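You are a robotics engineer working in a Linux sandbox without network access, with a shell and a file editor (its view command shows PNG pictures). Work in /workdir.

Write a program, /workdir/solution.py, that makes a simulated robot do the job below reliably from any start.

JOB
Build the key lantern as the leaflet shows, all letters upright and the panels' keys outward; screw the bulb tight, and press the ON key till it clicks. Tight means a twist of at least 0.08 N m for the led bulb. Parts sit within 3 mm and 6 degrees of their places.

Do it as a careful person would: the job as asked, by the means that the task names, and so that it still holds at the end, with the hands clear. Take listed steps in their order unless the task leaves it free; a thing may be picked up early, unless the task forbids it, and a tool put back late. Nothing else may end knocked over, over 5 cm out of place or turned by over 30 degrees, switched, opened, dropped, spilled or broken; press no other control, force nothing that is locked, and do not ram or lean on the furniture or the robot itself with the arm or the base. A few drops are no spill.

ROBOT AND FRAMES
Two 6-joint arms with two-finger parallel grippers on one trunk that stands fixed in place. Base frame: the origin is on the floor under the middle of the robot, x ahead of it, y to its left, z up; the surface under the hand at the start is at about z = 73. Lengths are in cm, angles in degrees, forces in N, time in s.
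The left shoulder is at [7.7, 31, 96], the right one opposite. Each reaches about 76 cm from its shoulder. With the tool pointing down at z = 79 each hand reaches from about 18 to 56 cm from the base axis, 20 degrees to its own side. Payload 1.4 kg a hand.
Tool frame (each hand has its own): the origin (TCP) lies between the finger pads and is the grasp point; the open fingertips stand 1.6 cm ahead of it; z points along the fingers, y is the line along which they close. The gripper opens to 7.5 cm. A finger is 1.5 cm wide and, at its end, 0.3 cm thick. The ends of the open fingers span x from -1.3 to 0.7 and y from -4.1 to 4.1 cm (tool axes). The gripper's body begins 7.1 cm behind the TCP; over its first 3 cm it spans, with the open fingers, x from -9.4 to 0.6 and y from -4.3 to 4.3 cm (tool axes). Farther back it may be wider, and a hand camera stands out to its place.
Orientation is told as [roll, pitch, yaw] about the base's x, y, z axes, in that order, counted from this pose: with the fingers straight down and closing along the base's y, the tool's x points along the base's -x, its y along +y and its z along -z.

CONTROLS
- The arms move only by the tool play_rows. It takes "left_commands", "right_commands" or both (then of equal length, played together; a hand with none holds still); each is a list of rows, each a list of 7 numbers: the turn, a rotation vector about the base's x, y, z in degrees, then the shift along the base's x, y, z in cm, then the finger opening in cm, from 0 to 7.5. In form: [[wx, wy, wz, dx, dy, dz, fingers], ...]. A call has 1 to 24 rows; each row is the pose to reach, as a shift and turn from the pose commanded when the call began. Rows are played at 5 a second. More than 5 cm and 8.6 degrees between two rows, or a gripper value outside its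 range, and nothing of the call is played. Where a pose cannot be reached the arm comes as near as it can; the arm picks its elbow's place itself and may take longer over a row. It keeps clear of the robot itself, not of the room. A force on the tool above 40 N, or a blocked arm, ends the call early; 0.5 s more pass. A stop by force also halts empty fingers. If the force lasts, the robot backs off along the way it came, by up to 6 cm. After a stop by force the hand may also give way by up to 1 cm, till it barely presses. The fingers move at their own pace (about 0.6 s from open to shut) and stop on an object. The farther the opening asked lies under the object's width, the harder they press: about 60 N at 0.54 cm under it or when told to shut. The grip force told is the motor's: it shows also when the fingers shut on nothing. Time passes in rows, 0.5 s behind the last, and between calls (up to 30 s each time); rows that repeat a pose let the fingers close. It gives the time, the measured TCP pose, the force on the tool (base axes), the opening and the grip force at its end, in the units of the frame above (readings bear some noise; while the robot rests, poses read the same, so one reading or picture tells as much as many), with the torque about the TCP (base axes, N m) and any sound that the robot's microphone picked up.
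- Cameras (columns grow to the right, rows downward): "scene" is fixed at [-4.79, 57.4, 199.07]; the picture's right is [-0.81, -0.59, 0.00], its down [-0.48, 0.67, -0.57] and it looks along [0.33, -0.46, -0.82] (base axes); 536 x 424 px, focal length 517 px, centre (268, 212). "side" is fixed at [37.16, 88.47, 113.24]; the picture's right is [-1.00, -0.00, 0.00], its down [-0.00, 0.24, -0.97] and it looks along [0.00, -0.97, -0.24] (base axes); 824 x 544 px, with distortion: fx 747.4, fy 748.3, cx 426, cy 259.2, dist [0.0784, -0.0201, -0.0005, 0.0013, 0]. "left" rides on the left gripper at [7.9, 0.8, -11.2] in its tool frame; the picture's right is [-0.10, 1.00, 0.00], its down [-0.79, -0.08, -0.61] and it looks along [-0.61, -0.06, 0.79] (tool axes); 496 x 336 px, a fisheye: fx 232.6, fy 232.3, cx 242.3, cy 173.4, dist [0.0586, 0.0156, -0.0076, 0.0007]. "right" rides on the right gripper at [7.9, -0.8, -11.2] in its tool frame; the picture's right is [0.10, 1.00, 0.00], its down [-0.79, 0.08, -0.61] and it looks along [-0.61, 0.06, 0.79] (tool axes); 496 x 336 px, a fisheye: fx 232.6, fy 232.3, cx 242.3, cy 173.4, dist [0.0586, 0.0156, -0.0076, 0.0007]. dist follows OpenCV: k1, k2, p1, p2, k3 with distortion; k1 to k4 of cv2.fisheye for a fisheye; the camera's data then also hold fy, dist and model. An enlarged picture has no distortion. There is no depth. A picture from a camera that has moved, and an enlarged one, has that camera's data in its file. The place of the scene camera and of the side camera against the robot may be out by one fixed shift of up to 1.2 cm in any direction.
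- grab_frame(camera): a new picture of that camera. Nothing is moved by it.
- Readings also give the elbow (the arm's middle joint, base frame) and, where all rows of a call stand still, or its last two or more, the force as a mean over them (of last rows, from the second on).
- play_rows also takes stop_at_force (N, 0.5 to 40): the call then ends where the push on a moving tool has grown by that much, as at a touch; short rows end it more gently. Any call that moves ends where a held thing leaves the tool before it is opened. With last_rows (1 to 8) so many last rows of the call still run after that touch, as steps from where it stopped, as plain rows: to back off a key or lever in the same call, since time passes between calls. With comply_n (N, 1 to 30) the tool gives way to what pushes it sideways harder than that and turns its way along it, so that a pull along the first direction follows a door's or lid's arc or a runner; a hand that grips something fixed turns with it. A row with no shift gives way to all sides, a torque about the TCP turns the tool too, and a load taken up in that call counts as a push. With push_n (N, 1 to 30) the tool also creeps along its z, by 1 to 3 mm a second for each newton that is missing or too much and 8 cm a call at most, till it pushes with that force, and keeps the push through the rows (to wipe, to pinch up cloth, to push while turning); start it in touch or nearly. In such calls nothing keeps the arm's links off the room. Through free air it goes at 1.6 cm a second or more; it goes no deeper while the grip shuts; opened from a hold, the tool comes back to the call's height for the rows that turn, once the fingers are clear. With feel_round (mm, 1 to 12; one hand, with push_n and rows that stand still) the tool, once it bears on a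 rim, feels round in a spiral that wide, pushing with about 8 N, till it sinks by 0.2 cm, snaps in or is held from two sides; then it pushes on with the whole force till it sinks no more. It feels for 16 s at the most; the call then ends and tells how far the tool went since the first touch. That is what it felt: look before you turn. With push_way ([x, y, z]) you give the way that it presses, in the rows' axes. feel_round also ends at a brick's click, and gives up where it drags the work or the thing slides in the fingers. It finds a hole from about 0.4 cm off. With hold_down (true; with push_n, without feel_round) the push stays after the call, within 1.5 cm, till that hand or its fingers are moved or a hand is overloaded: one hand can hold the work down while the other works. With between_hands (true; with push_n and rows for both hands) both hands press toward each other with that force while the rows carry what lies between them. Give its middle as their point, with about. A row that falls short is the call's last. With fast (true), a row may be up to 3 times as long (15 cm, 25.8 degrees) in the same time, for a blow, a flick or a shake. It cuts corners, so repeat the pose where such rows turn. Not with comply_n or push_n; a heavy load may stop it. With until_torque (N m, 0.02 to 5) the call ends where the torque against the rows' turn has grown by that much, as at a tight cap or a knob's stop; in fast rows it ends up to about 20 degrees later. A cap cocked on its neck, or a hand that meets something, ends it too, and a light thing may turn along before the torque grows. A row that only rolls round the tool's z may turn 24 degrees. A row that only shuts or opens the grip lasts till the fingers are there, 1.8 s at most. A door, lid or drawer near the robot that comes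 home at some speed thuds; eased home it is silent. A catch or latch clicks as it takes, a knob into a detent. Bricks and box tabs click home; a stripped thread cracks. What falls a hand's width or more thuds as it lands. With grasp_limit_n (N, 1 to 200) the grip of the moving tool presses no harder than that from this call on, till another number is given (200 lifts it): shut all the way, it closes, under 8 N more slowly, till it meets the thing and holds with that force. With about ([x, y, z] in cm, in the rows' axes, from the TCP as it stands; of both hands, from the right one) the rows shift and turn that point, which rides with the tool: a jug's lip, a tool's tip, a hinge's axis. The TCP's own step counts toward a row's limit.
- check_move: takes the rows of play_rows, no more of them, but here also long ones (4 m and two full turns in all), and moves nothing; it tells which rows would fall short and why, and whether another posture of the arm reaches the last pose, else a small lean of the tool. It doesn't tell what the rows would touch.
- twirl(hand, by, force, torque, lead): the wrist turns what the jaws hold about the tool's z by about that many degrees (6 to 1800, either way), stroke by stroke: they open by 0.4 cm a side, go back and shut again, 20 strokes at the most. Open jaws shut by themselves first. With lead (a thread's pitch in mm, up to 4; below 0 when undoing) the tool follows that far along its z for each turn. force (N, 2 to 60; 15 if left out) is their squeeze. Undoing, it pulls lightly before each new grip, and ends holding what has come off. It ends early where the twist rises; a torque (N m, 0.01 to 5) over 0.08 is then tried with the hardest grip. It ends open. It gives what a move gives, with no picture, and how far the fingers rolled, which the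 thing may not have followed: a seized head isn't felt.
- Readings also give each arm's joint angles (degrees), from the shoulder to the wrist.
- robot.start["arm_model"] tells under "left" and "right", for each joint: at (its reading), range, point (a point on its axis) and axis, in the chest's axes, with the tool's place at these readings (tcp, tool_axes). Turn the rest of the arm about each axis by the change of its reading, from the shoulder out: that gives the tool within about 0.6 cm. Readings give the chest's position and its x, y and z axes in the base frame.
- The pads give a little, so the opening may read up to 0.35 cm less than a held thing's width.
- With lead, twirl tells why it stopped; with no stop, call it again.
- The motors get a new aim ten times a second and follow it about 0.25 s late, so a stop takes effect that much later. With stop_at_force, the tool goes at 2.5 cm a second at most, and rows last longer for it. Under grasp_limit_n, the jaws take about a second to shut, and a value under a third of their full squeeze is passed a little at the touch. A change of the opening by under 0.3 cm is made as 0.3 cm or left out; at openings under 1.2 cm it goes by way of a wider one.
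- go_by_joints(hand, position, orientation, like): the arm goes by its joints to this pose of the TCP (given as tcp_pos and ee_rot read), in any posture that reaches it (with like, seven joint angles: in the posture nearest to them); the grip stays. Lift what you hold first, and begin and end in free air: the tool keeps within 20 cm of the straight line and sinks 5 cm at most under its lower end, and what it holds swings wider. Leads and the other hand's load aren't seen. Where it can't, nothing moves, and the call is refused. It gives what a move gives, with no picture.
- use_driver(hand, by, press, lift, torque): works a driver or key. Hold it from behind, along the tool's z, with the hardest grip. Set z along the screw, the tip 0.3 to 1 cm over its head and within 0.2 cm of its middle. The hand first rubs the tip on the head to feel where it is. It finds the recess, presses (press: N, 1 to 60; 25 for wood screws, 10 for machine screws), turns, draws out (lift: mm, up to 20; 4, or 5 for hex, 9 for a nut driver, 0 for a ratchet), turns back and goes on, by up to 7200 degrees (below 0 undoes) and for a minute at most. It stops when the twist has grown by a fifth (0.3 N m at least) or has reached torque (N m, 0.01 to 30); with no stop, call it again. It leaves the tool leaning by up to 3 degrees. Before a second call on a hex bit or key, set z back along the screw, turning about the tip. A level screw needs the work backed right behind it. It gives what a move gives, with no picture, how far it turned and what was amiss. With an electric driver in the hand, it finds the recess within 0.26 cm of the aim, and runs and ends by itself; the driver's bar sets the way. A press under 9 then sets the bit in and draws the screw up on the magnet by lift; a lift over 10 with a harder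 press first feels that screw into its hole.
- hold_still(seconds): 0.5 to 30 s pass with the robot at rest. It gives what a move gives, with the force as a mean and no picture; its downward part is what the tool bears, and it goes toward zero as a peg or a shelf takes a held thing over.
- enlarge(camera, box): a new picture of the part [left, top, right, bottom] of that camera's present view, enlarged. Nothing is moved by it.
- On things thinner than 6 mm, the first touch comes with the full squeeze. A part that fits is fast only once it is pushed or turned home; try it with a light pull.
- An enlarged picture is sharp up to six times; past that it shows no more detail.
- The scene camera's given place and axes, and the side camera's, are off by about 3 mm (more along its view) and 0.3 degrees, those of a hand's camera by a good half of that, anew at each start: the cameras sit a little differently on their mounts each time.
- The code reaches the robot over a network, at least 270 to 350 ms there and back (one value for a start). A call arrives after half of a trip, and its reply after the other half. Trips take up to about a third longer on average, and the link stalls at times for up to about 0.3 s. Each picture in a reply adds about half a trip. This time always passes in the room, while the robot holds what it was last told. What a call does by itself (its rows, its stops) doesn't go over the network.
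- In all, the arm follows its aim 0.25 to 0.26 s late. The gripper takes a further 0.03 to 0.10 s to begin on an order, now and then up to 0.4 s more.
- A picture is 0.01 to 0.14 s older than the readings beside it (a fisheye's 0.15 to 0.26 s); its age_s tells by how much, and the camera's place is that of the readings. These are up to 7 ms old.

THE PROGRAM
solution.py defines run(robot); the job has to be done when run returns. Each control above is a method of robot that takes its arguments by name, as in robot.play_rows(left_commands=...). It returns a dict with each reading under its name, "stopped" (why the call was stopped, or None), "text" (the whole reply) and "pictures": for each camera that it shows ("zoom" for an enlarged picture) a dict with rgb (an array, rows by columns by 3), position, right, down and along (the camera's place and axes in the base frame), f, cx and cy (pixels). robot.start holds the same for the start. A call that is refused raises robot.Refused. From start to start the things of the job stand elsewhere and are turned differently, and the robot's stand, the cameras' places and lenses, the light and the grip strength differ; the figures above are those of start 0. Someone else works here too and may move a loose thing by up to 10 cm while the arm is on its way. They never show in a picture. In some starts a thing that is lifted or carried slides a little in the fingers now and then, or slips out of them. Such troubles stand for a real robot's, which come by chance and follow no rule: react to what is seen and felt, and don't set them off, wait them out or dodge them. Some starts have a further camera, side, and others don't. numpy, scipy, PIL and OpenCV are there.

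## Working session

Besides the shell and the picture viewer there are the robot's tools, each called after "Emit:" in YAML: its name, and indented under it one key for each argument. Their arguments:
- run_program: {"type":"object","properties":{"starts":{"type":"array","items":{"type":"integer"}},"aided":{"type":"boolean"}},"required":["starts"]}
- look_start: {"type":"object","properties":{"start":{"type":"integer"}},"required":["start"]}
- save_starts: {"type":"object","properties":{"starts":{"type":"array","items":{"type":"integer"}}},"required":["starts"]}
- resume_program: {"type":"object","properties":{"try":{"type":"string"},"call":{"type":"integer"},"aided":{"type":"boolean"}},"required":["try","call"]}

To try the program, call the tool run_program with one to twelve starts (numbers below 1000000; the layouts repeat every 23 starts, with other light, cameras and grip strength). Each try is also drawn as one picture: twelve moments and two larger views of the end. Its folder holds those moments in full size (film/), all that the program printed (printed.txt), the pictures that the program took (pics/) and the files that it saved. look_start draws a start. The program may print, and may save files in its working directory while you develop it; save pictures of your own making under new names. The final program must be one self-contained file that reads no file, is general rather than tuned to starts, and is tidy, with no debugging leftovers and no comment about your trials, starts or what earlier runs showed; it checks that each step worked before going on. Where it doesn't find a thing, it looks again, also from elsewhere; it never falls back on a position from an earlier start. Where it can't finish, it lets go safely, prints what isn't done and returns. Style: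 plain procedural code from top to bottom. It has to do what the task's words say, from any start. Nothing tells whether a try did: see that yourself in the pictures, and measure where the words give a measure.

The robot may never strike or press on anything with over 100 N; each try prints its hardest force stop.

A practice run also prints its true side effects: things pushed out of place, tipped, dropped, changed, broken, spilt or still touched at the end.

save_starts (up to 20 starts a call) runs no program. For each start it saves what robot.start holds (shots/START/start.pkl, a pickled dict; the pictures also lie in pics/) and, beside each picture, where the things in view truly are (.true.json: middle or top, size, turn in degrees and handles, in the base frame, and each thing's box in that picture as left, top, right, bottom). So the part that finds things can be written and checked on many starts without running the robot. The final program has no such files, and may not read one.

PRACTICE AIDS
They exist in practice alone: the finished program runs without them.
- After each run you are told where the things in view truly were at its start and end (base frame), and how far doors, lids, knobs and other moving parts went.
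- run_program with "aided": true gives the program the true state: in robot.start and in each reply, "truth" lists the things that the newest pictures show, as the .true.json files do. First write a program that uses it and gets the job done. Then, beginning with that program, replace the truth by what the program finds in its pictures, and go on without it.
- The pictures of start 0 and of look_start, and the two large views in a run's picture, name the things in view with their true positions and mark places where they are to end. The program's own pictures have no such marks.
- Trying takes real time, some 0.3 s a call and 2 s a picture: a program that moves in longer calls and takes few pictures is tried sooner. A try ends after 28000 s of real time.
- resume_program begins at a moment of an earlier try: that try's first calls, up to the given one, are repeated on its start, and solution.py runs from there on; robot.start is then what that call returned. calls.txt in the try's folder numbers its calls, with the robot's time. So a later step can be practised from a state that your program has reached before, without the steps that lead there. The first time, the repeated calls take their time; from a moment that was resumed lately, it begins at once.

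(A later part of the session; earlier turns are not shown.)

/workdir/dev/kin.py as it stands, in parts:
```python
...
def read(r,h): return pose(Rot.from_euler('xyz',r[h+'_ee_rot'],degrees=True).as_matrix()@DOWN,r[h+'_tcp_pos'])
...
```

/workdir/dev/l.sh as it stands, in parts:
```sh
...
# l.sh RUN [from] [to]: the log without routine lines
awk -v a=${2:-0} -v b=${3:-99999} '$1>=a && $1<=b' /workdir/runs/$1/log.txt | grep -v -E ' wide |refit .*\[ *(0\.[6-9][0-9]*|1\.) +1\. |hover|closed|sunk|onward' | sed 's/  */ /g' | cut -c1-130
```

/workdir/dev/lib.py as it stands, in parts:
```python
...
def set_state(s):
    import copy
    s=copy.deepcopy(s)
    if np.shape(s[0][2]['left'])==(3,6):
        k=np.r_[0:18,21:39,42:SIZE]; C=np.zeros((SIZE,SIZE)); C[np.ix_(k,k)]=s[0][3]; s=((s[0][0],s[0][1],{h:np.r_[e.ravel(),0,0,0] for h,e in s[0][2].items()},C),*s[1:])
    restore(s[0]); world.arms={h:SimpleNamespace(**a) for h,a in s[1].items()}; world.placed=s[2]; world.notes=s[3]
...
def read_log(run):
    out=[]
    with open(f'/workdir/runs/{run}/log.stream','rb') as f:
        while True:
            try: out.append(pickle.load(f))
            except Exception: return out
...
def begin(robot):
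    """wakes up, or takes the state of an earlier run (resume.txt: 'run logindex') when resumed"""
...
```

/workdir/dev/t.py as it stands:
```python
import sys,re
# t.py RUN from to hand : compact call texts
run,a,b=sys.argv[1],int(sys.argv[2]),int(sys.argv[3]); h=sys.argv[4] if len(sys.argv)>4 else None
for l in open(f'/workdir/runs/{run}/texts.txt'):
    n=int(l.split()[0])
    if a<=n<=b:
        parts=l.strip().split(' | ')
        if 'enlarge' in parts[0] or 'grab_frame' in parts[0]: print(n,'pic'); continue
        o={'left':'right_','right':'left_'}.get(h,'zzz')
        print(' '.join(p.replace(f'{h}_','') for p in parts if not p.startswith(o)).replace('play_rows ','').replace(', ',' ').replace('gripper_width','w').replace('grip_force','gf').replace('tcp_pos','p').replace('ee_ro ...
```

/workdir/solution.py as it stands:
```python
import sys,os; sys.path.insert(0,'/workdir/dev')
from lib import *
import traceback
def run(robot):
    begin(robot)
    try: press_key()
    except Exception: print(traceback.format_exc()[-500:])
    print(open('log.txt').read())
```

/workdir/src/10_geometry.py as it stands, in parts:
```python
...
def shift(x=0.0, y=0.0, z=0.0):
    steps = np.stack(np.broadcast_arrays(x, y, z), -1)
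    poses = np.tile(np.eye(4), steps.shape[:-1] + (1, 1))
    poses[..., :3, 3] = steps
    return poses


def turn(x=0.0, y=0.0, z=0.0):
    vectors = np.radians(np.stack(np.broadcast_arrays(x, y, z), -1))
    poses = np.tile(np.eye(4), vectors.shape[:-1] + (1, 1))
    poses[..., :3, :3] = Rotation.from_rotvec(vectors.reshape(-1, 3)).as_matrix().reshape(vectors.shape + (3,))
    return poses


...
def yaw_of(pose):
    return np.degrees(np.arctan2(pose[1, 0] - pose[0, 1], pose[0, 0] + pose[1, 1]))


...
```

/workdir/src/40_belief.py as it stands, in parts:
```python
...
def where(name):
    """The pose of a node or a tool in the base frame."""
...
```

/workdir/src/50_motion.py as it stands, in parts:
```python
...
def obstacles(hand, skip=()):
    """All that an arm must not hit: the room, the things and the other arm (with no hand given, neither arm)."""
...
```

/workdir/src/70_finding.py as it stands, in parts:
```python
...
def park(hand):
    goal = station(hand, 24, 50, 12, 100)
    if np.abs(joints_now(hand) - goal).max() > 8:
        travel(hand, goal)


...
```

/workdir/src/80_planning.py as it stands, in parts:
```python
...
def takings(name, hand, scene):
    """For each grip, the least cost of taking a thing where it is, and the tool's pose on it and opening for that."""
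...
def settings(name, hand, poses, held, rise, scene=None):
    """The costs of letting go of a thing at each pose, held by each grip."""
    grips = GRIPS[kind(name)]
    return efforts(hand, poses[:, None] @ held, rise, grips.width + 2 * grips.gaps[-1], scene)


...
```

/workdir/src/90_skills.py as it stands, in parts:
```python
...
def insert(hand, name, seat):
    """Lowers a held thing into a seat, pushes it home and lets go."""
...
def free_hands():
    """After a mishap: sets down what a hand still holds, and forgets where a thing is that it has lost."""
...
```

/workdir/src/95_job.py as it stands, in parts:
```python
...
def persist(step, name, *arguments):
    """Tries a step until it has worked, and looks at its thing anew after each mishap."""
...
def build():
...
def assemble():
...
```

```bash
cd /workdir && cat > dev/build.py <<'E'
"""src/*.py -> solution.py without the development log"""
import ast,glob,re,sys,collections
text='\n\n'.join(open(f).read().strip('\n')+'\n' for f in sorted(glob.glob('/workdir/src/*.py')))
drop=set()
for n in ast.walk(ast.parse(text)):
    if isinstance(n,ast.Expr) and isinstance(n.value,ast.Call) and getattr(n.value.func,'id','') in('report','note'): drop|=set(range(n.lineno,n.end_lineno+1))
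    if isinstance(n,ast.FunctionDef) and n.name=='note': drop|=set(range(n.lineno,n.end_lineno+3))
text=''.join(l for i,l in enumerate(text.splitlines(True),1) if i not in drop)
tree=ast.parse(text); open(sys.argv[1] if len(sys.argv)>1 else '/workdir/solution.py','w').write(text)
loads=collections.Counter(n.id for n in ast.walk(tree) if isinstance(n,ast.Name) and isinstance(n.ctx,ast.Load))
for n in tree.body:
    names=[n.name] if isinstance(n,(ast.FunctionDef,ast.ClassDef)) else [m.id for m in ast.walk(n) if isinstance(m,ast.Name) and isinstance(m.ctx,ast.Store)] if isinstance(n,ast.Assign) else []
    for m in names:
        if not loads[m] and m!='run': print('unused',m)
    if isinstance(n,ast.FunctionDef):
        L={m.id for m in ast.walk(n) if isinstance(m,ast.Name) and isinstance(m.ctx,ast.Load)}
        S={m.id for m in ast.walk(n) if isinstance(m,ast.Name) and isinstance(m.ctx,ast.Store)}|{a.arg for a in n.args.args}|{h.name for h in ast.walk(n) if isinstance(h,ast.ExceptHandler) and h.name}
        if S-L-{'_'}: print('unused in',n.name,S-L-{'_'})
import builtins
known={n.id for n in ast.walk(tree) if isinstance(n,ast.Name) and isinstance(n.ctx,ast.Store)}|{n.name for n in ast.walk(tree) if isinstance(n,(ast.FunctionDef,ast.ClassDef,ast.ExceptHandler))}|{n.arg for n in ast.walk(tree) if isinstance(n,ast.arg)}|{(a.asname or a.name) for n in ast.walk(tree) if isinstance(n,(ast.Import,ast.ImportFrom)) for a in n.names}|set(dir(builtins))
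print('undefined',set(loads)-known,'lines',text.count('\n'),'long',sum(len(l)>130 for l in text.splitlines()))
E
python3 dev/build.py /tmp/s.py
cat > dev/sum.py <<'E'
"""sum.py RUNPREFIX: one block for each start"""
import sys,glob,re
for d in sorted(glob.glob(f'/workdir/runs/{sys.argv[1]}_start*'),key=lambda d:int(d.split('start')[1])):
    L=open(d+'/log.txt').read().splitlines(); s=int(d.split('start')[1])
    c=lambda w:sum(f' {w} ' in l for l in L)
    print(s,f'L{s%23}',*L[-1].split()[:3],'done',c('DONE'),'plans',c('plan'),'hover',c('hover'),'nudged',c('nudged'),'lost',c('lost'),'|',open(d+'/printed.txt').read().strip().splitlines()[-1][:80] if open(d+'/printed.txt').read().strip() else '')
    T=[l for l in L if 'TROUBLE' in l]
    for l in T[:int(sys.argv[2]) if len(sys.argv)>2 else 4]: print('     ',l.replace('TROUBLE ','')[:110])
E
cat > dev/main.py <<'E'
import sys,os; sys.path.insert(0,'/workdir/dev')
import lib
from lib import *
import traceback
def run(robot):
    resumed=begin(robot); t=time.process_time()
    try:
        if not resumed: build()
        else:
            if os.path.exists('/workdir/site'): persist(place_plinth,'plinth')
            free_hands() if os.path.exists('/workdir/free') else None; assemble()
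    except Trouble as e: print(e)
    except Exception: print(traceback.format_exc()[-400:])
    try:
        for h in HANDS: park(h)
    except Exception: print('no park')
    print('cpu',round(time.process_time()-t),'placed',len(world.placed))
E
cp dev/main.py solution.py
```

```text
unused in identify {'lead'}
unused in persist {'trouble'}
undefined set() lines 1984 long 13
```

Emit:
run_program:
  starts: [115,116,117,119,120,121,122,123,124,125]
  aided: true

```text
start 115: the program ran to its end; ended at 942 s after 528 calls; force stops 0; side effects: none; picture: runs/032_start115/film.png
truly, at the start (base frame, cm): lantern plinth middle [46.4, -10.2, 75.7], turned -80.0 degrees; frosted tube middle [57.2, 3.9, 77.9], turned 136.0 degrees; corner post middle [61.0, -36.8, 81.1], turned 82.0 degrees; corner post middle [60.2, -42.3, 81.1], turned -8.0 degrees; corner post middle [59.4, -47.9, 81.1], turned 82.0 degrees; corner post middle [58.6, -53.4, 81.1], turned 172.0 degrees; cream key panel middle [40.1, 20.3, 79.4], turned -92.0 degrees; red key panel middle [45.5, 20.1, 79.4], turned -92.0 degrees; cream key panel middle [56.3, 19.7, 79.4], turned -92.0 degrees; red key panel middle [50.9, 19.9, 79.4], turned -92.0 degrees; top frame middle [44.1, -36.0, 74.5], turned 111.0 degrees; lantern roof middle [43.6, -55.0, 75.5], turned -84.0 degrees; led bulb middle [40.6, 3.5, 75.2], turned -79.0 degrees; red keycap middle [60.5, -33.1, 74.6], turned 11.0 degrees; panel board middle [48.7, 15.0, 74.9], turned -92.0 degrees; post board middle [51.2, -43.9, 74.5], turned -98.0 degrees
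truly, at the end (base frame, cm): lantern plinth middle [42.3, -9.7, 75.7], turned -7.0 degrees; frosted tube middle [42.5, -8.1, 80.2], turned 114.0 degrees; corner post middle [46.8, -13.7, 81.3], turned 82.0 degrees; corner post middle [36.9, -12.5, 81.3], turned -6.0 degrees; corner post middle [48.1, -3.9, 81.4], turned 173.0 degrees; corner post middle [38.2, -2.6, 81.3], turned -97.0 degrees; cream key panel middle [43.2, -2.7, 81.7], turned 173.0 degrees; red key panel middle [45.5, 20.1, 79.4], turned -92.0 degrees; cream key panel middle [56.3, 19.7, 79.4], turned -92.0 degrees; red key panel middle [50.9, 19.9, 79.4], turned -92.0 degrees; top frame middle [44.1, -35.9, 74.5], turned 110.0 degrees; lantern roof middle [43.6, -55.0, 75.5], turned -84.0 degrees; led bulb middle [42.5, -8.2, 79.9], turned 128.0 degrees; red keycap middle [41.4, -16.6, 77.4], turned -8.0 degrees; post board middle [51.3, -43.8, 74.5], turned -98.0 degrees
no way to bring the panel 2 to its place
cpu 76 placed 8

start 116: the program ran to its end; ended at 2391 s after 1185 calls; force stops 0; side effects: none; picture: runs/032_start116/film.png
truly, at the start (base frame, cm): lantern plinth middle [47.7, -7.4, 75.7], turned -85.0 degrees; frosted tube middle [54.3, 3.5, 77.1], turned 62.0 degrees; corner post middle [60.9, -29.1, 81.1], turned 96.0 degrees; corner post middle [61.4, -34.6, 81.1], turned 6.0 degrees; corner post middle [62.0, -40.2, 81.1], turned 96.0 degrees; corner post middle [62.6, -45.8, 81.1], turned -174.0 degrees; cream key panel middle [43.1, 26.1, 79.4], turned -88.0 degrees; red key panel middle [48.5, 26.3, 79.4], turned -88.0 degrees; cream key panel middle [59.2, 26.7, 79.4], turned -88.0 degrees; red key panel middle [53.9, 26.5, 79.4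], turned -88.0 degrees; top frame middle [51.3, -26.9, 74.5], turned 11.0 degrees; lantern roof middle [41.8, -52.5, 75.4], turned 42.0 degrees; led bulb middle [34.4, 35.2, 74.4], turned -140.0 degrees; red keycap middle [36.8, -31.7, 73.7], turned 35.0 degrees; panel board middle [52.0, 21.4, 74.9], turned -88.0 degrees; post board middle [53.0, -38.3, 74.5], turned -84.0 degrees
truly, at the end (base frame, cm): lantern plinth middle [43.4, -2.8, 75.7], turned 22.0 degrees; frosted tube middle [42.8, -1.3, 80.2], turned -51.0 degrees; corner post middle [49.4, -4.1, 81.4], turned 112.0 degrees; corner post middle [40.0, -7.8, 81.3], turned 22.0 degrees; corner post middle [45.7, 5.2, 81.3], turned -158.0 degrees; corner post middle [36.3, 1.5, 81.3], turned -68.0 degrees; cream key panel middle [40.9, 3.9, 81.7], turned -159.0 degrees; red key panel middle [48.0, 0.8, 81.7], turned 112.0 degrees; cream key panel middle [50.2, -15.3, 74.5], turned 40.0 degrees; red key panel middle [37.7, -3.2, 81.7], turned -68.0 degrees; top frame middle [51.5, -27.8, 74.5], turned 11.0 degrees; lantern roof middle [41.8, -52.5, 75.4], turned 42.0 degrees; led bulb middle [42.8, -1.3, 79.9], turned 28.0 degrees; red keycap middle [46.0, -9.2, 77.4], turned 22.0 degrees; post board middle [53.0, -38.3, 74.5], turned -84.0 degrees
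cannot find the panel 4
cpu 179 placed 10

start 117: the program ran to its end; ended at 2064 s after 993 calls; force stops 0; side effects: none; picture: runs/032_start117/film.png
truly, at the start (base frame, cm): lantern plinth middle [45.6, -2.5, 75.7], turned -110.0 degrees; frosted tube middle [55.7, 22.0, 77.9], turned -18.0 degrees; corner post middle [53.5, -20.6, 81.1], turned 90.0 degrees; corner post middle [53.5, -26.2, 81.1], turned 0.0 degrees; corner post middle [53.5, -31.8, 81.1], turned 90.0 degrees; corner post middle [53.5, -37.4, 81.1], turned -180.0 degrees; cream key panel middle [36.2, 34.1, 79.4], turned -95.0 degrees; red key panel middle [41.5, 33.6, 79.4], turned -95.0 degrees; cream key panel middle [52.3, 32.7, 79.4], turned -95.0 degrees; red key panel middle [46.9, 33.1, 79.4], turned -95.0 degrees; top frame middle [40.8, -23.8, 74.5], turned -90.0 degrees; lantern roof middle [31.7, -36.9, 75.4], turned -172.0 degrees; led bulb middle [25.4, 28.4, 74.4], turned 40.0 degrees; red keycap middle [58.3, -41.2, 73.9], turned -9.0 degrees; post board middle [44.8, -29.0, 74.5], turned -90.0 degrees; panel board middle [44.5, 28.3, 74.9], turned -95.0 degrees
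truly, at the end (base frame, cm): lantern plinth middle [36.8, 0.5, 75.7], turned 106.0 degrees; frosted tube middle [35.2, 0.1, 80.2], turned -96.0 degrees; corner post middle [38.7, 6.3, 81.3], turned -164.0 degrees; corner post middle [31.8, -6.1, 81.3], turned 17.0 degrees; corner post middle [41.5, -3.3, 81.3], turned 106.0 degrees; corner post middle [29.1, 3.5, 81.3], turned -74.0 degrees; cream key panel middle [36.1, 34.0, 79.4], turned -95.0 degrees; red key panel middle [41.5, 33.6, 79.4], turned -95.0 degrees; cream key panel middle [52.3, 32.7, 79.4], turned -95.0 degrees; red key panel middle [46.9, 33.1, 79.4], turned -95.0 degrees; top frame middle [40.8, -23.8, 74.5], turned -90.0 degrees; lantern roof middle [31.7, -36.9, 75.4], turned -172.0 degrees; led bulb middle [35.2, 0.1, 79.9], turned 69.0 degrees; red keycap middle [43.4, 2.5, 77.4], turned 107.0 degrees; panel board middle [44.4, 28.3, 74.9], turned -95.0 degrees; post board middle [44.8, -29.0, 74.5], turned -90.0 degrees
cannot find the panel 1
cpu 159 placed 7

start 119: the program ran to its end; ended at 261 s after 125 calls; force stops 0; side effects: lantern key is still touched; picture: runs/032_start119/film.png
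truly, at the start (base frame, cm): lantern plinth middle [49.7, 2.5, 75.7], turned -128.0 degrees; frosted tube middle [55.3, 23.6, 77.9], turned -146.0 degrees; corner post middle [53.5, -20.6, 81.1], turned 90.0 degrees; corner post middle [53.5, -26.2, 81.1], turned 0.0 degrees; corner post middle [53.5, -31.8, 81.1], turned 90.0 degrees; corner post middle [53.5, -37.4, 81.1], turned -180.0 degrees; cream key panel middle [36.0, 33.0, 79.4], turned -90.0 degrees; red key panel middle [41.4, 33.0, 79.4], turned -90.0 degrees; cream key panel middle [52.2, 33.0, 79.4], turned -90.0 degrees; red key panel middle [46.8, 33.0, 79.4], turned -90.0 degrees; top frame middle [33.7, -18.7, 74.3], turned -20.0 degrees; lantern roof middle [31.1, -39.4, 75.3], turned 52.0 degrees; led bulb middle [30.6, 42.1, 74.4], turned 127.0 degrees; red keycap middle [57.3, -42.4, 74.0], turned -65.0 degrees; panel board middle [44.8, 28.0, 74.9], turned -90.0 degrees; post board middle [44.8, -29.0, 74.5], turned -90.0 degrees
truly, at the end (base frame, cm): lantern plinth middle [37.0, 5.2, 75.7], turned 92.0 degrees; frosted tube middle [55.3, 23.6, 77.9], turned -146.0 degrees; corner post middle [53.5, -20.6, 81.1], turned 90.0 degrees; corner post middle [53.5, -26.2, 81.1], turned 0.0 degrees; corner post middle [53.5, -31.8, 81.1], turned 90.0 degrees; corner post middle [53.5, -37.4, 81.1], turned -180.0 degrees; cream key panel middle [36.0, 33.0, 79.4], turned -90.0 degrees; red key panel middle [41.4, 33.0, 79.4], turned -90.0 degrees; cream key panel middle [52.2, 33.0, 79.4], turned -90.0 degrees; red key panel middle [46.8, 33.0, 79.4], turned -90.0 degrees; top frame middle [33.7, -18.7, 74.3], turned -20.0 degrees; lantern roof middle [31.1, -39.4, 75.3], turned 52.0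 degrees; led bulb middle [30.6, 42.1, 74.4], turned 127.0 degrees; red keycap middle [21.7, -48.6, 99.7], turned -50.0 degrees; panel board middle [44.8, 28.0, 74.9], turned -90.0 degrees; post board middle [44.8, -29.0, 74.5], turned -90.0 degrees
the right hand finds no place for the keycap
cpu 45 placed 0

start 120: the program ran to its end; ended at 638 s after 302 calls; force stops 0; side effects: lantern tube is still touched; picture: runs/032_start120/film.png
truly, at the start (base frame, cm): lantern plinth middle [52.7, -10.7, 75.7], turned -149.0 degrees; frosted tube middle [64.3, 7.4, 77.2], turned 39.0 degrees; corner post middle [58.1, -34.0, 81.1], turned 86.0 degrees; corner post middle [57.6, -39.6, 81.1], turned -4.0 degrees; corner post middle [57.2, -45.2, 81.1], turned 86.0 degrees; corner post middle [56.8, -50.8, 81.1], turned 176.0 degrees; cream key panel middle [40.3, 24.4, 79.4], turned -96.0 degrees; red key panel middle [45.7, 23.8, 79.4], turned -96.0 degrees; cream key panel middle [56.4, 22.6, 79.4], turned -96.0 degrees; red key panel middle [51.1, 23.2, 79.4], turned -96.0 degrees; top frame middle [48.3, -34.9, 74.5], turned -100.0 degrees; lantern roof middle [38.3, -52.0, 75.5], turned -32.0 degrees; led bulb middle [35.6, 5.2, 74.4], turned -68.0 degrees; red keycap middle [50.1, -52.0, 74.6], turned 7.0 degrees; post board middle [48.7, -41.7, 74.5], turned -94.0 degrees; panel board middle [48.5, 18.4, 74.9], turned -96.0 degrees
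truly, at the end (base frame, cm): lantern plinth middle [40.9, -7.3, 75.7], turned 86.0 degrees; frosted tube middle [18.8, 46.2, 99.8], turned 125.0 degrees; corner post middle [58.1, -34.0, 81.1], turned 86.0 degrees; corner post middle [57.6, -39.6, 81.1], turned -4.0 degrees; corner post middle [57.2, -45.2, 81.1], turned 86.0 degrees; corner post middle [56.8, -50.8, 81.1], turned 176.0 degrees; cream key panel middle [40.3, 24.4, 79.4], turned -96.0 degrees; red key panel middle [45.7, 23.8, 79.4], turned -96.0 degrees; cream key panel middle [56.4, 22.6, 79.4], turned -96.0 degrees; red key panel middle [51.1, 23.2, 79.4], turned -96.0 degrees; top frame middle [48.3, -34.9, 74.5], turned -100.0 degrees; lantern roof middle [38.3, -52.0, 75.5], turned -32.0 degrees; led bulb middle [39.3, -7.2, 79.9], turned -98.0 degrees; red keycap middle [47.7, -7.8, 77.4], turned 86.0 degrees; post board middle [48.7, -41.7, 74.5], turned -94.0 degrees
the left hand finds no place for the tube
cpu 81 placed 2

start 121: the program ran to its end; ended at 665 s after 356 calls; force stops 0; side effects: none; picture: runs/032_start121/film.png
truly, at the start (base frame, cm): lantern plinth middle [49.2, -10.3, 75.7], turned -41.0 degrees; frosted tube middle [59.4, 4.7, 75.4], turned 0.0 degrees; corner post middle [62.4, -34.8, 81.1], turned 79.0 degrees; corner post middle [61.4, -40.3, 81.1], turned -11.0 degrees; corner post middle [60.3, -45.8, 81.1], turned 79.0 degrees; corner post middle [59.2, -51.3, 81.1], turned 169.0 degrees; cream key panel middle [42.7, 27.3, 79.4], turned -89.0 degrees; red key panel middle [48.1, 27.3, 79.4], turned -89.0 degrees; cream key panel middle [58.9, 27.5, 79.4], turned -89.0 degrees; red key panel middle [53.5, 27.4, 79.4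], turned -89.0 degrees; top frame middle [49.4, -35.5, 74.5], turned -101.0 degrees; lantern roof middle [43.9, -47.7, 75.5], turned -101.0 degrees; led bulb middle [48.7, 6.6, 74.4], turned -35.0 degrees; red keycap middle [50.0, -50.5, 74.6], turned 168.0 degrees; post board middle [52.3, -41.4, 74.5], turned -101.0 degrees; panel board middle [51.5, 22.4, 74.9], turned -89.0 degrees
truly, at the end (base frame, cm): lantern plinth middle [43.4, -3.7, 75.7], turned 80.0 degrees; frosted tube middle [41.9, -3.4, 80.2], turned 125.0 degrees; corner post middle [45.8, -9.3, 81.3], turned 80.0 degrees; corner post middle [36.0, -7.4, 81.3], turned -9.0 degrees; corner post middle [47.7, 0.6, 81.3], turned 170.0 degrees; corner post middle [37.8, 2.4, 81.3], turned -100.0 degrees; cream key panel middle [42.7, 27.3, 79.4], turned -89.0 degrees; red key panel middle [48.1, 27.3, 79.4], turned -89.0 degrees; cream key panel middle [58.9, 27.5, 79.4], turned -89.0 degrees; red key panel middle [53.5, 27.4, 79.4], turned -89.0 degrees; top frame middle [49.3, -35.5, 74.5], turned -101.0 degrees; lantern roof middle [43.9, -47.7, 75.5], turned -101.0 degrees; led bulb middle [41.8, -3.4, 79.9], turned 168.0 degrees; red keycap middle [50.2, -5.0, 77.4], turned 80.0 degrees; post board middle [52.3, -41.4, 74.5], turned -101.0 degrees
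no way to bring the panel 1 to its place
cpu 60 placed 7

start 122: the program ran to its end; ended at 813 s after 459 calls; force stops 0; side effects: lantern panel0 is still touched; picture: runs/032_start122/film.png
truly, at the start (base frame, cm): lantern plinth middle [48.8, -5.9, 75.7], turned -76.0 degrees; frosted tube middle [47.6, 17.8, 77.9], turned -85.0 degrees; corner post middle [54.3, -23.7, 81.1], turned 85.0 degrees; corner post middle [53.8, -29.3, 81.1], turned -5.0 degrees; corner post middle [53.3, -34.8, 81.1], turned 85.0 degrees; corner post middle [52.8, -40.4, 81.1], turned 175.0 degrees; cream key panel middle [39.3, 36.6, 79.4], turned -100.0 degrees; red key panel middle [44.6, 35.7, 79.4], turned -100.0 degrees; cream key panel middle [55.3, 33.8, 79.4], turned -100.0 degrees; red key panel middle [50.0, 34.8, 79.4], turned -100.0 degrees; top frame middle [41.4, -28.8, 74.5], turned 88.0 degrees; lantern roof middle [37.1, -42.1, 75.5], turned -35.0 degrees; led bulb middle [60.1, 16.7, 74.4], turned -86.0 degrees; red keycap middle [58.4, -22.4, 74.2], turned -54.0 degrees; post board middle [44.9, -31.3, 74.5], turned -95.0 degrees; panel board middle [47.1, 30.2, 74.9], turned -100.0 degrees
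truly, at the end (base frame, cm): lantern plinth middle [38.3, -1.6, 75.7], turned 17.0 degrees; frosted tube middle [37.8, -0.1, 80.2], turned -98.0 degrees; corner post middle [41.1, 6.1, 81.3], turned -163.0 degrees; corner post middle [34.5, -6.4, 81.3], turned 18.0 degrees; corner post middle [44.1, -3.4, 81.3], turned 107.0 degrees; corner post middle [31.6, 3.2, 81.3], turned -73.0 degrees; cream key panel middle [23.9, 51.3, 94.9], turned -129.0 degrees; red key panel middle [44.6, 35.7, 79.4], turned -100.0 degrees; cream key panel middle [55.3, 33.8, 79.4], turned -100.0 degrees; red key panel middle [50.0, 34.8, 79.4], turned -100.0 degrees; top frame middle [41.4, -28.8, 74.5], turned 88.0 degrees; lantern roof middle [37.1, -42.1, 75.5], turned -35.0 degrees; led bulb middle [37.8, -0.1, 79.9], turned 2.0 degrees; red keycap middle [40.3, -8.2, 77.4], turned 19.0 degrees; post board middle [44.9, -31.3, 74.5], turned -95.0 degrees; panel board middle [47.1, 30.2, 74.9], turned -100.0 degrees
the left hand finds no place for the panel 1
cpu 67 placed 7

start 123: the program ran to its end; ended at 842 s after 456 calls; force stops 0; side effects: none; picture: runs/032_start123/film.png
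truly, at the start (base frame, cm): lantern plinth middle [48.3, -6.5, 75.7], turned 145.0 degrees; frosted tube middle [62.4, 12.7, 77.9], turned 115.0 degrees; corner post middle [61.3, -31.2, 81.1], turned 78.0 degrees; corner post middle [60.1, -36.7, 81.1], turned -12.0 degrees; corner post middle [58.9, -42.2, 81.1], turned 78.0 degrees; corner post middle [57.7, -47.6, 81.1], turned 168.0 degrees; cream key panel middle [41.9, 25.8, 79.4], turned -84.0 degrees; red key panel middle [47.2, 26.4, 79.4], turned -84.0 degrees; cream key panel middle [58.0, 27.4, 79.4], turned -84.0 degrees; red key panel middle [52.6, 26.9, 79.4], turned -84.0 degrees; top frame middle [45.5, -27.8, 74.5], turned 21.0 degrees; lantern roof middle [38.6, -41.2, 75.5], turned 174.0 degrees; led bulb middle [41.8, 16.9, 75.3], turned -147.0 degrees; red keycap middle [46.6, -44.6, 74.6], turned -135.0 degrees; post board middle [51.0, -37.6, 74.5], turned -102.0 degrees; panel board middle [51.1, 21.7, 74.9], turned -84.0 degrees
truly, at the end (base frame, cm): lantern plinth middle [42.3, -3.8, 75.7], turned 10.0 degrees; frosted tube middle [42.0, -2.1, 80.2], turned 118.0 degrees; corner post middle [46.0, 3.6, 81.3], turned -170.0 degrees; corner post middle [38.0, -8.0, 81.3], turned 11.0 degrees; corner post middle [47.8, -6.2, 81.3], turned 100.0 degrees; corner post middle [36.2, 1.9, 81.4], turned -80.0 degrees; cream key panel middle [41.0, 3.2, 81.7], turned -170.0 degrees; red key panel middle [36.6, -3.1, 81.7], turned -80.0 degrees; cream key panel middle [57.9, 27.4, 79.4], turned -84.0 degrees; red key panel middle [52.6, 26.9, 79.4], turned -84.0 degrees; top frame middle [45.5, -27.8, 74.5], turned 21.0 degrees; lantern roof middle [38.6, -41.2, 75.5], turned 174.0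 degrees; led bulb middle [42.0, -2.2, 79.9], turned 165.0 degrees; red keycap middle [43.5, -10.5, 77.4], turned 12.0 degrees; post board middle [51.0, -37.6, 74.5], turned -102.0 degrees
no way to bring the panel 3 to its place
cpu 74 placed 9

start 124: the program ran to its end; ended at 861 s after 456 calls; force stops 0; side effects: none; picture: runs/032_start124/film.png
truly, at the start (base frame, cm): lantern plinth middle [41.3, -20.2, 75.7], turned -66.0 degrees; frosted tube middle [51.2, -0.1, 77.9], turned 77.0 degrees; corner post middle [47.9, -38.1, 81.1], turned 90.0 degrees; corner post middle [47.9, -43.7, 81.1], turned 0.0 degrees; corner post middle [47.9, -49.3, 81.1], turned 90.0 degrees; corner post middle [47.9, -54.9, 81.1], turned -180.0 degrees; cream key panel middle [32.0, 14.9, 79.4], turned -94.0 degrees; red key panel middle [37.4, 14.5, 79.4], turned -94.0 degrees; cream key panel middle [48.1, 13.8, 79.4], turned -94.0 degrees; red key panel middle [42.8, 14.1, 79.4], turned -94.0 degrees; top frame middle [36.1, -39.0, 74.5], turned -177.0 degrees; lantern roof middle [27.3, -57.6, 75.5], turned -146.0 degrees; led bulb middle [43.8, 1.4, 75.3], turned -47.0 degrees; red keycap middle [43.9, -48.8, 74.6], turned 3.0 degrees; panel board middle [40.4, 9.3, 74.9], turned -94.0 degrees; post board middle [39.2, -46.5, 74.5], turned -90.0 degrees
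truly, at the end (base frame, cm): lantern plinth middle [33.3, -13.8, 75.7], turned -20.0 degrees; frosted tube middle [33.9, -12.2, 80.2], turned 54.0 degrees; corner post middle [27.4, -15.2, 81.3], turned -20.0 degrees; corner post middle [36.8, -18.7, 81.3], turned 70.0 degrees; corner post middle [40.3, -9.3, 81.3], turned 159.0 degrees; corner post middle [30.9, -5.9, 81.3], turned -110.0 degrees; cream key panel middle [35.8, -7.1, 81.7], turned 160.0 degrees; red key panel middle [37.4, 14.5, 79.4], turned -94.0 degrees; cream key panel middle [48.1, 13.8, 79.4], turned -94.0 degrees; red key panel middle [42.8, 14.1, 79.4], turned -94.0 degrees; top frame middle [36.1, -39.0, 74.5], turned -177.0 degrees; lantern roof middle [27.3, -57.6, 75.5], turned -146.0 degrees; led bulb middle [33.9, -12.3, 79.9], turned 114.0 degrees; red keycap middle [30.9, -20.2, 77.4], turned -20.0 degrees; post board middle [39.2, -46.5, 74.5], turned -90.0 degrees
no way to bring the panel 2 to its place
cpu 77 placed 8

start 125: the program ran to its end; ended at 986 s after 544 calls; force stops 0; side effects: none; picture: runs/032_start125/film.png
truly, at the start (base frame, cm): lantern plinth middle [46.1, -9.2, 75.7], turned -33.0 degrees; frosted tube middle [52.9, 15.2, 77.9], turned -97.0 degrees; corner post middle [60.9, -31.4, 81.1], turned 87.0 degrees; corner post middle [60.6, -37.0, 81.1], turned -3.0 degrees; corner post middle [60.3, -42.5, 81.1], turned 87.0 degrees; corner post middle [60.0, -48.1, 81.1], turned 177.0 degrees; cream key panel middle [42.4, 26.3, 79.4], turned -97.0 degrees; red key panel middle [47.7, 25.6, 79.4], turned -97.0 degrees; cream key panel middle [58.4, 24.2, 79.4], turned -97.0 degrees; red key panel middle [53.1, 24.9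, 79.4], turned -97.0 degrees; top frame middle [40.5, -32.4, 74.5], turned -176.0 degrees; lantern roof middle [46.1, -52.2, 75.4], turned 129.0 degrees; led bulb middle [38.8, 13.7, 75.3], turned -140.0 degrees; red keycap middle [55.6, -43.7, 74.6], turned -7.0 degrees; panel board middle [50.4, 20.2, 74.9], turned -97.0 degrees; post board middle [51.8, -39.3, 74.5], turned -93.0 degrees
truly, at the end (base frame, cm): lantern plinth middle [36.6, -2.6, 75.7], turned -1.0 degrees; frosted tube middle [36.6, -1.0, 80.2], turned -130.0 degrees; corner post middle [41.6, -6.1, 81.4], turned 91.0 degrees; corner post middle [31.5, -6.0, 81.3], turned -1.0 degrees; corner post middle [41.7, 3.9, 81.4], turned 180.0 degrees; corner post middle [31.6, 4.0, 81.3], turned -90.0 degrees; cream key panel middle [36.5, -6.5, 81.7], turned -1.0 degrees; red key panel middle [31.1, -0.9, 81.7], turned -90.0 degrees; cream key panel middle [36.6, 4.5, 81.7], turned 179.0 degrees; red key panel middle [42.1, -1.1, 81.7], turned 89.0 degrees; top frame middle [36.6, -1.0, 88.0], turned -90.0 degrees; lantern roof middle [36.6, -0.9, 89.6], turned -91.0 degrees; led bulb middle [36.6, -1.0, 79.9], turned -169.0 degrees; red keycap middle [36.5, -9.5, 77.4], turned -1.0 degrees; post board middle [51.8, -39.3, 74.5], turned -93.0 degrees
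cpu 78 placed 13
```

```bash
cd /workdir; python3 dev/sum.py 032 3; grep -h site runs/032_*/log.txt
```

```text
115 L0 311 c527 t=936 done 9 plans 10 hover 16 nudged 23 lost 0 | cpu 76 placed 8
      141 c206 t=349 bulb the bulb does not go into its place
      299 c513 t=909 panel 2 no way to bring the panel 2 to its place
      301 c517 t=921 panel 2 no way to bring the panel 2 to its place
116 L1 567 c1184 t=2385 done 11 plans 12 hover 13 nudged 10 lost 0 | cpu 179 placed 10
      320 c619 t=1195 panel 4 cannot find the panel 4
      361 c713 t=1390 panel 4 cannot find the panel 4
      402 c807 t=1587 panel 4 cannot find the panel 4
117 L2 451 c992 t=2058 done 8 plans 12 hover 7 nudged 0 lost 0 | cpu 159 placed 7
       44 c87 t=174 keycap no way to bring the keycap to its place
      205 c425 t=858 panel 1 the left arm was stopped: stopped in row 5 (left hand): the held thing left the tool; t
      246 c521 t=1050 panel 1 cannot find the panel 1
119 L4 65 c124 t=252 done 1 plans 1 hover 0 nudged 0 lost 0 | cpu 45 placed 0
       59 c124 t=252 keycap the right hand finds no place for the keycap
       60 c124 t=252 keycap the right hand finds no place for the keycap
       61 c124 t=252 keycap the right hand finds no place for the keycap
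120 L5 143 c300 t=631 done 3 plans 4 hover 2 nudged 0 lost 0 | cpu 81 placed 2
      123 c271 t=564 tube the left arm cannot reach
      125 c274 t=569 tube no way to bring the tube to its place
      127 c276 t=575 tube no way to bring the tube to its place
121 L6 181 c355 t=660 done 8 plans 7 hover 7 nudged 2 lost 0 | cpu 60 placed 7
      169 c340 t=630 panel 1 no way to bring the panel 1 to its place
      171 c345 t=643 panel 1 no way to bring the panel 1 to its place
      173 c347 t=647 panel 1 no way to bring the panel 1 to its place
122 L7 269 c457 t=802 done 8 plans 8 hover 14 nudged 22 lost 0 | cpu 67 placed 7
      263 c457 t=802 panel 1 the panel 1 does not go into its place
      264 c457 t=802 panel 1 the left hand finds no place for the panel 1
      265 c457 t=802 panel 1 the left hand finds no place for the panel 1
123 L8 235 c455 t=836 done 10 plans 11 hover 9 nudged 1 lost 0 | cpu 74 placed 9
       62 c116 t=207 bulb no way to bring the bulb to its place
       64 c119 t=216 bulb no way to bring the bulb to its place
       66 c121 t=220 bulb no way to bring the bulb to its place
124 L9 236 c455 t=856 done 9 plans 9 hover 8 nudged 0 lost 0 | cpu 77 placed 8
      224 c441 t=829 panel 2 no way to bring the panel 2 to its place
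      226 c445 t=840 panel 2 no way to bring the panel 2 to its place
      228 c447 t=843 panel 2 no way to bring the panel 2 to its place
125 L10 296 c543 t=981 done 14 plans 14 hover 15 nudged 4 lost 0 | cpu 78 placed 13
       36 c66 t=125 plinth the plinth is not as it was
 26 c45 t=82 site  [ 42.01  -8.27  -6.95 263.23 763.58]
 34 c59 t=114 site  [ 43.06  -1.42  22.09 254.9  577.82]
 36 c64 t=119 site  [ 35.2    0.17 106.37 172.07 817.64]
 46 c90 t=181 site  [ 35.69   4.95  91.93 192.68 833.53]
 63 c121 t=250 site  [ 39.36  -7.2   85.54 242.7  862.99]
 34 c61 t=113 site  [ 42.3   -3.65  81.38 298.64 884.82]
 31 c57 t=103 site  [ 37.18  -0.39  17.99 193.85 851.25]
 32 c56 t=99 site  [ 42.33  -2.14  14.3  269.64 580.91]
 67 c129 t=248 site  [ 33.91 -12.14 -19.77 173.84 463.42]
 34 c62 t=110 site  [ 41.    -1.24   9.1  233.73 819.23]
 38 c69 t=129 site  [ 36.2   -1.43  -1.04 211.47 499.6 ]
```

```bash
cd /workdir && sed -n '198,212p' runs/032_start117/log.txt | cut -c1-170; python3 dev/t.py 032_start117 421 425 left; echo; grep -n "plan panel 4" runs/032_start116/log.txt; sed -n '262,284p' runs/032_start116/log.txt | cut -c1-150; grep -H "heard" runs/032_*/texts.txt | sed 's/play_rows.*heard/ heard/; s/runs.032_start//; s/.texts.txt//' | grep -v "heard: snap$" | cut -c1-150
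```

```text
197 c410 t=831 sunk post 4 [ 0.24  0.16 -0.09  0.38 -0.13  0.12]
198 c414 t=836 refit post 4 [ 0.85  1.   48.1  45.72 43.94]
199 c414 t=836 left post 4 [ 0.21  0.01 -0.11  0.05 -0.21  0.45]
200 c414 t=836 DONE post 4 
201 c414 t=836 plan panel 1 ('left', 12, 25, False)
202 c419 t=848 refit panel 1 [ 0.73  1.   28.17 27.6  26.5 ]
203 c421 t=851 refit panel 1 [ 0.76  1.   31.31 29.12 28.34]
204 c423 t=855 closed panel 1 [ 0.31  0.11 -0.04  0.02  0.07 -0.01  0.2 ]
205 c425 t=858 TROUBLE panel 1 the left arm was stopped: stopped in row 5 (left hand): the held thing left the tool; the commanded pose is now the measured one
206 c429 t=865 wide right 
207 c431 t=868 wide right 
208 c433 t=872 wide right 
209 c435 t=875 wide right 
210 c439 t=886 wide left 
211 c441 t=889 wide left 
421 pic
422 {} [4] t: 853.4 p: [36.02 32.29 84.67] r: [-2.4 -26.0 82.3] force: [-0.4 -1.0 0.3] torque: [-0.01 -0.03 0.05] w: 2.04 gf: 0.1 left joints allow a turn about the tool's z of: [210.0 -30.0]
423 {'grasp_limit_n': 50} [4] t: 855.1 p: [36.12 32.32 84.68] r: [-2.8 -26.0 82.4] force: [0.8 -1.1 0.2] mean force: [0.31 -0.05 0.3] torque: [0.02 -0.01 0.0] w: 0.31 gf: 50.6 left joints allow a turn about the tool's z of: [210.0 -30.0]
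424 {} [5] t: 857.1 p: [36.27 32.34 88.88] r: [-3.7 -26.2 82.9] force: [-0.5 0.3 -1.8] torque: [-0.01 -0.06 0.04] w: 0.0 gf: 36.0 left joints allow a turn about the tool's z of: [210.0 -30.0] stopped in row 5 (left hand): the held thing left the tool; the comm
425 go_by_joints {'hand': 'left' 'position': [36.25515841220403 32.349084701580395 88.88125150677152] 'orientation': [-3.681843751926049 -26.183809067214966 82.88779642968633]} [] t: 858.3 p: [36.2 32.33 88.84] r: [-3.6 -26.1 82.8] force: [-0.2 0.2 -0.9] torqu

242:241 c464 t=892 plan panel 4 ('left', 60, 60, False)
261 c499 t=952 refit panel 4 [ 0.83  1.   21.26 19.9  19.  ]
262 c502 t=956 hover panel 4 [-0.24  0.51 12.24  1.72  0.41  0.01]
263 c503 t=960 landed panel 4 [ 0.16  0.38 11.24  0.43 -0.47  0.41]
264 c504 t=960 refit panel 4 [ 0.85  1.   22.59 21.12 20.16]
265 c504 t=960 seen panel 4 [ 0.2   0.61 11.01  0.69  0.45  0.77]
266 c505 t=964 nudged panel 4 [-0.75 -0.59 10.77 -0.77  0.52 -0.51]
267 c506 t=964 refit panel 4 [ 0.83  1.   21.61 20.36 19.61]
268 c506 t=964 seen panel 4 [-1.03 -0.8  10.98 -1.21  0.8  -0.72]
269 c507 t=967 nudged panel 4 [-0.21 -0.5  10.78 -1.2   0.55  0.18]
270 c508 t=967 refit panel 4 [ 0.8   1.   19.34 18.53 17.71]
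271 c508 t=967 seen panel 4 [-0.14 -0.49 10.59 -1.42  0.2   0.58]
272 c509 t=970 sunk panel 4 [-0.27 -0.71  8.34 -1.54  0.15  0.27]
273 c510 t=972 sunk panel 4 [-0.23 -0.77  5.51 -1.79  0.21  0.4 ]
274 c511 t=975 sunk panel 4 [-0.35 -0.89  2.75 -1.95  0.38  0.25]
275 c512 t=978 sunk panel 4 [-0.5  -1.   -0.14 -1.94  0.48  0.04]
276 c516 t=983 refit panel 4 [ 0.85  1.    2.29 -0.06  0.77]
277 c521 t=996 refit panel 4 [  0.41  12.   -31.54 -23.62  -3.91]
278 c523 t=1000 refit panel 4 [  0.15   4.   -70.94 -39.98 -40.99]
279 c525 t=1000 identify panel 4 [ 0.04 -7.5  -7.5   0.71]
280 c527 t=1007 wide right 
281 c529 t=1010 wide right 
282 c531 t=1013 wide right 
283 c533 t=1017 wide right 
```

```bash
cd /workdir/dev && cat > r2.py <<'E'
from lib import *
import lib
lib.report=lambda *a:None
np.set_printoptions(precision=0)
def table(tag,scene):
    held=GRIPS['panel'].poses; out=np.full((4,4),np.inf)
    for h in ('left',):
        st=np.array([takings(n,h,obstacles(None,[n]))[0] if world.parents[n]!='plinth' else np.full(len(held),np.inf) for n in PANELS])
        en=settings('panel 1',h,where('plinth')@SEATS['panel'],held,13.2,scene)
        out=np.minimum(out,(st[:,None]+en).min(-1))
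    print(tag,'take',st.min(1),'set',en.min(1),'pair',*out)
for s in (115,116,117,121,122,123,124,125):
    L=read_log(f'032_start{s}')
    i=[k for k,e in enumerate(L) if e[0].startswith('DONE post 4')][0]; j=[k for k,e in enumerate(L) if e[0].startswith('site')][-1]
    set_state(L[j][2]); site=L[j][3]; P=shift(site[0],site[1],76.2)@turn(z=site[2]); world.poses['plinth']=P
    print(s,np.array(site),world.errors['left'][:6]); table(' site ',None)
    set_state(L[i][2]); print(' now',where('plinth')[:2,3],round(yaw_of(where('plinth'))),world.errors['left'][:6]); table(' free ',None); table(' scene',obstacles(None,PANELS))
E
python3 r2.py
```

```text
115 [ 42.  -8.  -7. 263. 764.] [-0.  0. -0.  1. -0. -0.]
 site  take [ 3.  3.  4. 19.] set [ 9. 10.  6.  6.] pair [22. 53. 38. 14.] [22. 61. 31. 14.] [21. 79. 31. 15.] [36. inf 48. 31.]
 now [43. -8.] -8 [-0. -0.  0.  1. -0.  0.]
 free  take [ 3.  3.  4. 14.] set [ 9. 11.  6.  7.] pair [22. 52. 43. 14.] [22. 60. 34. 15.] [21. 76. 29. 15.] [29. inf 47. 25.]
 scene take [ 3.  3.  4. 14.] set [12. 20.  7.  8.] pair [24. inf 44. 16.] [24. inf 35. 16.] [24. inf 32. 17.] [34. inf 49. 27.]
116 [ 43.  -1.  22. 255. 578.] [ 1. -0. -0.  1. -1. -6.]
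 site  take [ 2.  3.  6. 36.] set [14.  6.  7.  5.] pair [34. 39. 15. 11.] [33. 34. 17. 11.] [40. 38. 26. 14.] [55. 66. 59. 43.]
 now [43. -1.] 22 [ 0. -0. -0.  1. -1. -6.]
 free  take [ 2.  3.  6. 34.] set [14.  6.  7.  5.] pair [34. 40. 15. 11.] [32. 35. 17. 12.] [39. 41. 27. 15.] [54. 62. 55. 42.]
 scene take [ 2.  3.  6. 34.] set [24.  8.  9.  6.] pair [39. 44. 25. 12.] [37. 37. 26. 13.] [44. 42. 34. 16.] [62. 66. 60. 43.]
117 [ 35.   0. 106. 172. 818.] [-0. -0. -0.  3. -1.  4.]
 site  take [2. 2. 3. 4.] set [5. 6. 4. 9.] pair [11. 12. 17. 18.] [11. 12. 16. 19.] [11. 13. 15. 21.] [12. 13. 14. 26.]
 now [35.  0.] 106 [-0. -0.  0.  2. -0.  4.]
 free  take [2. 2. 3. 4.] set [5. 6. 4. 9.] pair [11. 13. 18. 18.] [11. 13. 16. 19.] [11. 13. 15. 21.] [12. 14. 14. 28.]
 scene take [2. 2. 3. 4.] set [ 6.  8.  6. 11.] pair [12. 14. 22. 39.] [12. 14. 19. 39.] [12. 14. 18. 40.] [14. 15. 17. 43.]
121 [ 42.  -4.  81. 299. 885.] [ 1.  0. -0. -1. -1.  1.]
 site  take [ 3.  3.  8. 38.] set [11.  5.  7.  7.] pair [31. 16. 15. 21.] [36. 15. 15. 20.] [54. 27. 20. 26.] [109.  54.  47.  49.]
 now [42. -3.] 79 [ 0.  0. -0. -1. -1.  1.]
 free  take [ 2.  3.  8. 37.] set [12.  5.  7.  7.] pair [77. 16. 16. 19.] [67. 15. 16. 19.] [61. 27. 20. 24.] [inf 53. 46. 48.]
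 scene take [ 2.  3.  8. 37.] set [20.  7.  8.  8.] pair [82. 17. 18. 21.] [72. 17. 18. 20.] [66. 28. 22. 26.] [inf 57. 49. 50.]
122 [ 37.  -0.  18. 194. 851.] [ 0.  0. -0.  1. -0. -0.]
 site  take [2. 3. 4. 6.] set [9. 5. 6. 4.] pair [22. 11. 13. 28.] [25. 11. 13. 23.] [34. 11. 13. 20.] [54. 13. 15. 30.]
 now [37. -0.] 17 [-0.  0.  0.  1.  0.  0.]
 free  take [2. 3. 4. 6.] set [9. 5. 6. 4.] pair [23. 11. 13. 29.] [25. 12. 13. 24.] [35. 12. 13. 20.] [55. 14. 15. 32.]
 scene take [2. 3. 4. 6.] set [11.  7.  8.  6.] pair [47. 13. 14. 34.] [49. 13. 14. 28.] [55. 13. 14. 24.] [68. 15. 16. 35.]
123 [ 42.  -2.  14. 270. 581.] [ 1.  0. -1. -3.  1.  1.]
 site  take [ 3.  4.  8. 35.] set [10.  7.  7.  5.] pair [26. 52. 26. 12.] [25. 45. 25. 13.] [28. 51. 42. 16.] [49. inf 72. 43.]
 now [42. -2.] 11 [ 1.  0. -1. -3.  1.  1.]
 free  take [ 3.  4.  8. 35.] set [10.  7.  7.  6.] pair [24. 57. 26. 13.] [24. 52. 25. 14.] [27. 53. 41. 17.] [48. inf 72. 43.]
 scene take [ 3.  4.  8. 35.] set [14.  9.  8.  7.] pair [29. 63. 30. 14.] [28. 55. 27. 15.] [32. 56. 44. 18.] [53. inf 77. 44.]
124 [ 34. -12. -20. 174. 463.] [-0. -0. -0.  4. -1.  1.]
 site  take [2. 2. 2. 3.] set [ 8. 10.  5.  6.] pair [16. 35. inf 12.] [17. 36. 57. 12.] [17. 41. 43. 12.] [17. 60. 34. 12.]
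 now [ 34. -12.] -21 [-0.  0.  0.  4. -1.  1.]
 free  take [2. 2. 2. 3.] set [ 7. 10.  5.  6.] pair [16. 33. inf 13.] [16. 35. 58. 13.] [16. 40. 43. 13.] [17. 58. 34. 13.]
 scene take [2. 2. 2. 3.] set [ 9. 14.  6.  7.] pair [19. inf inf 14.] [19. inf 65. 14.] [19. inf 45. 14.] [19. inf 36. 14.]
125 [ 36.  -1.  -1. 211. 500.] [ 0.  0.  0.  2.  2. -1.]
 site  take [ 2.  3.  4. 29.] set [6. 6. 5. 5.] pair [17. 15. 11. 11.] [16. 15. 11. 11.] [18. 16. 13. 13.] [42. 39. 36. 37.]
 now [37. -1.] -1 [ 0.  0.  0.  2.  2. -1.]
 free  take [ 2.  3.  4. 29.] set [6. 6. 5. 5.] pair [16. 16. 11. 11.] [16. 15. 11. 11.] [18. 16. 13. 13.] [42. 39. 36. 38.]
 scene take [ 2.  3.  4. 29.] set [8. 8. 6. 6.] pair [18. 17. 13. 13.] [17. 16. 13. 13.] [19. 18. 14. 15.] [44. 41. 38. 40.]
```

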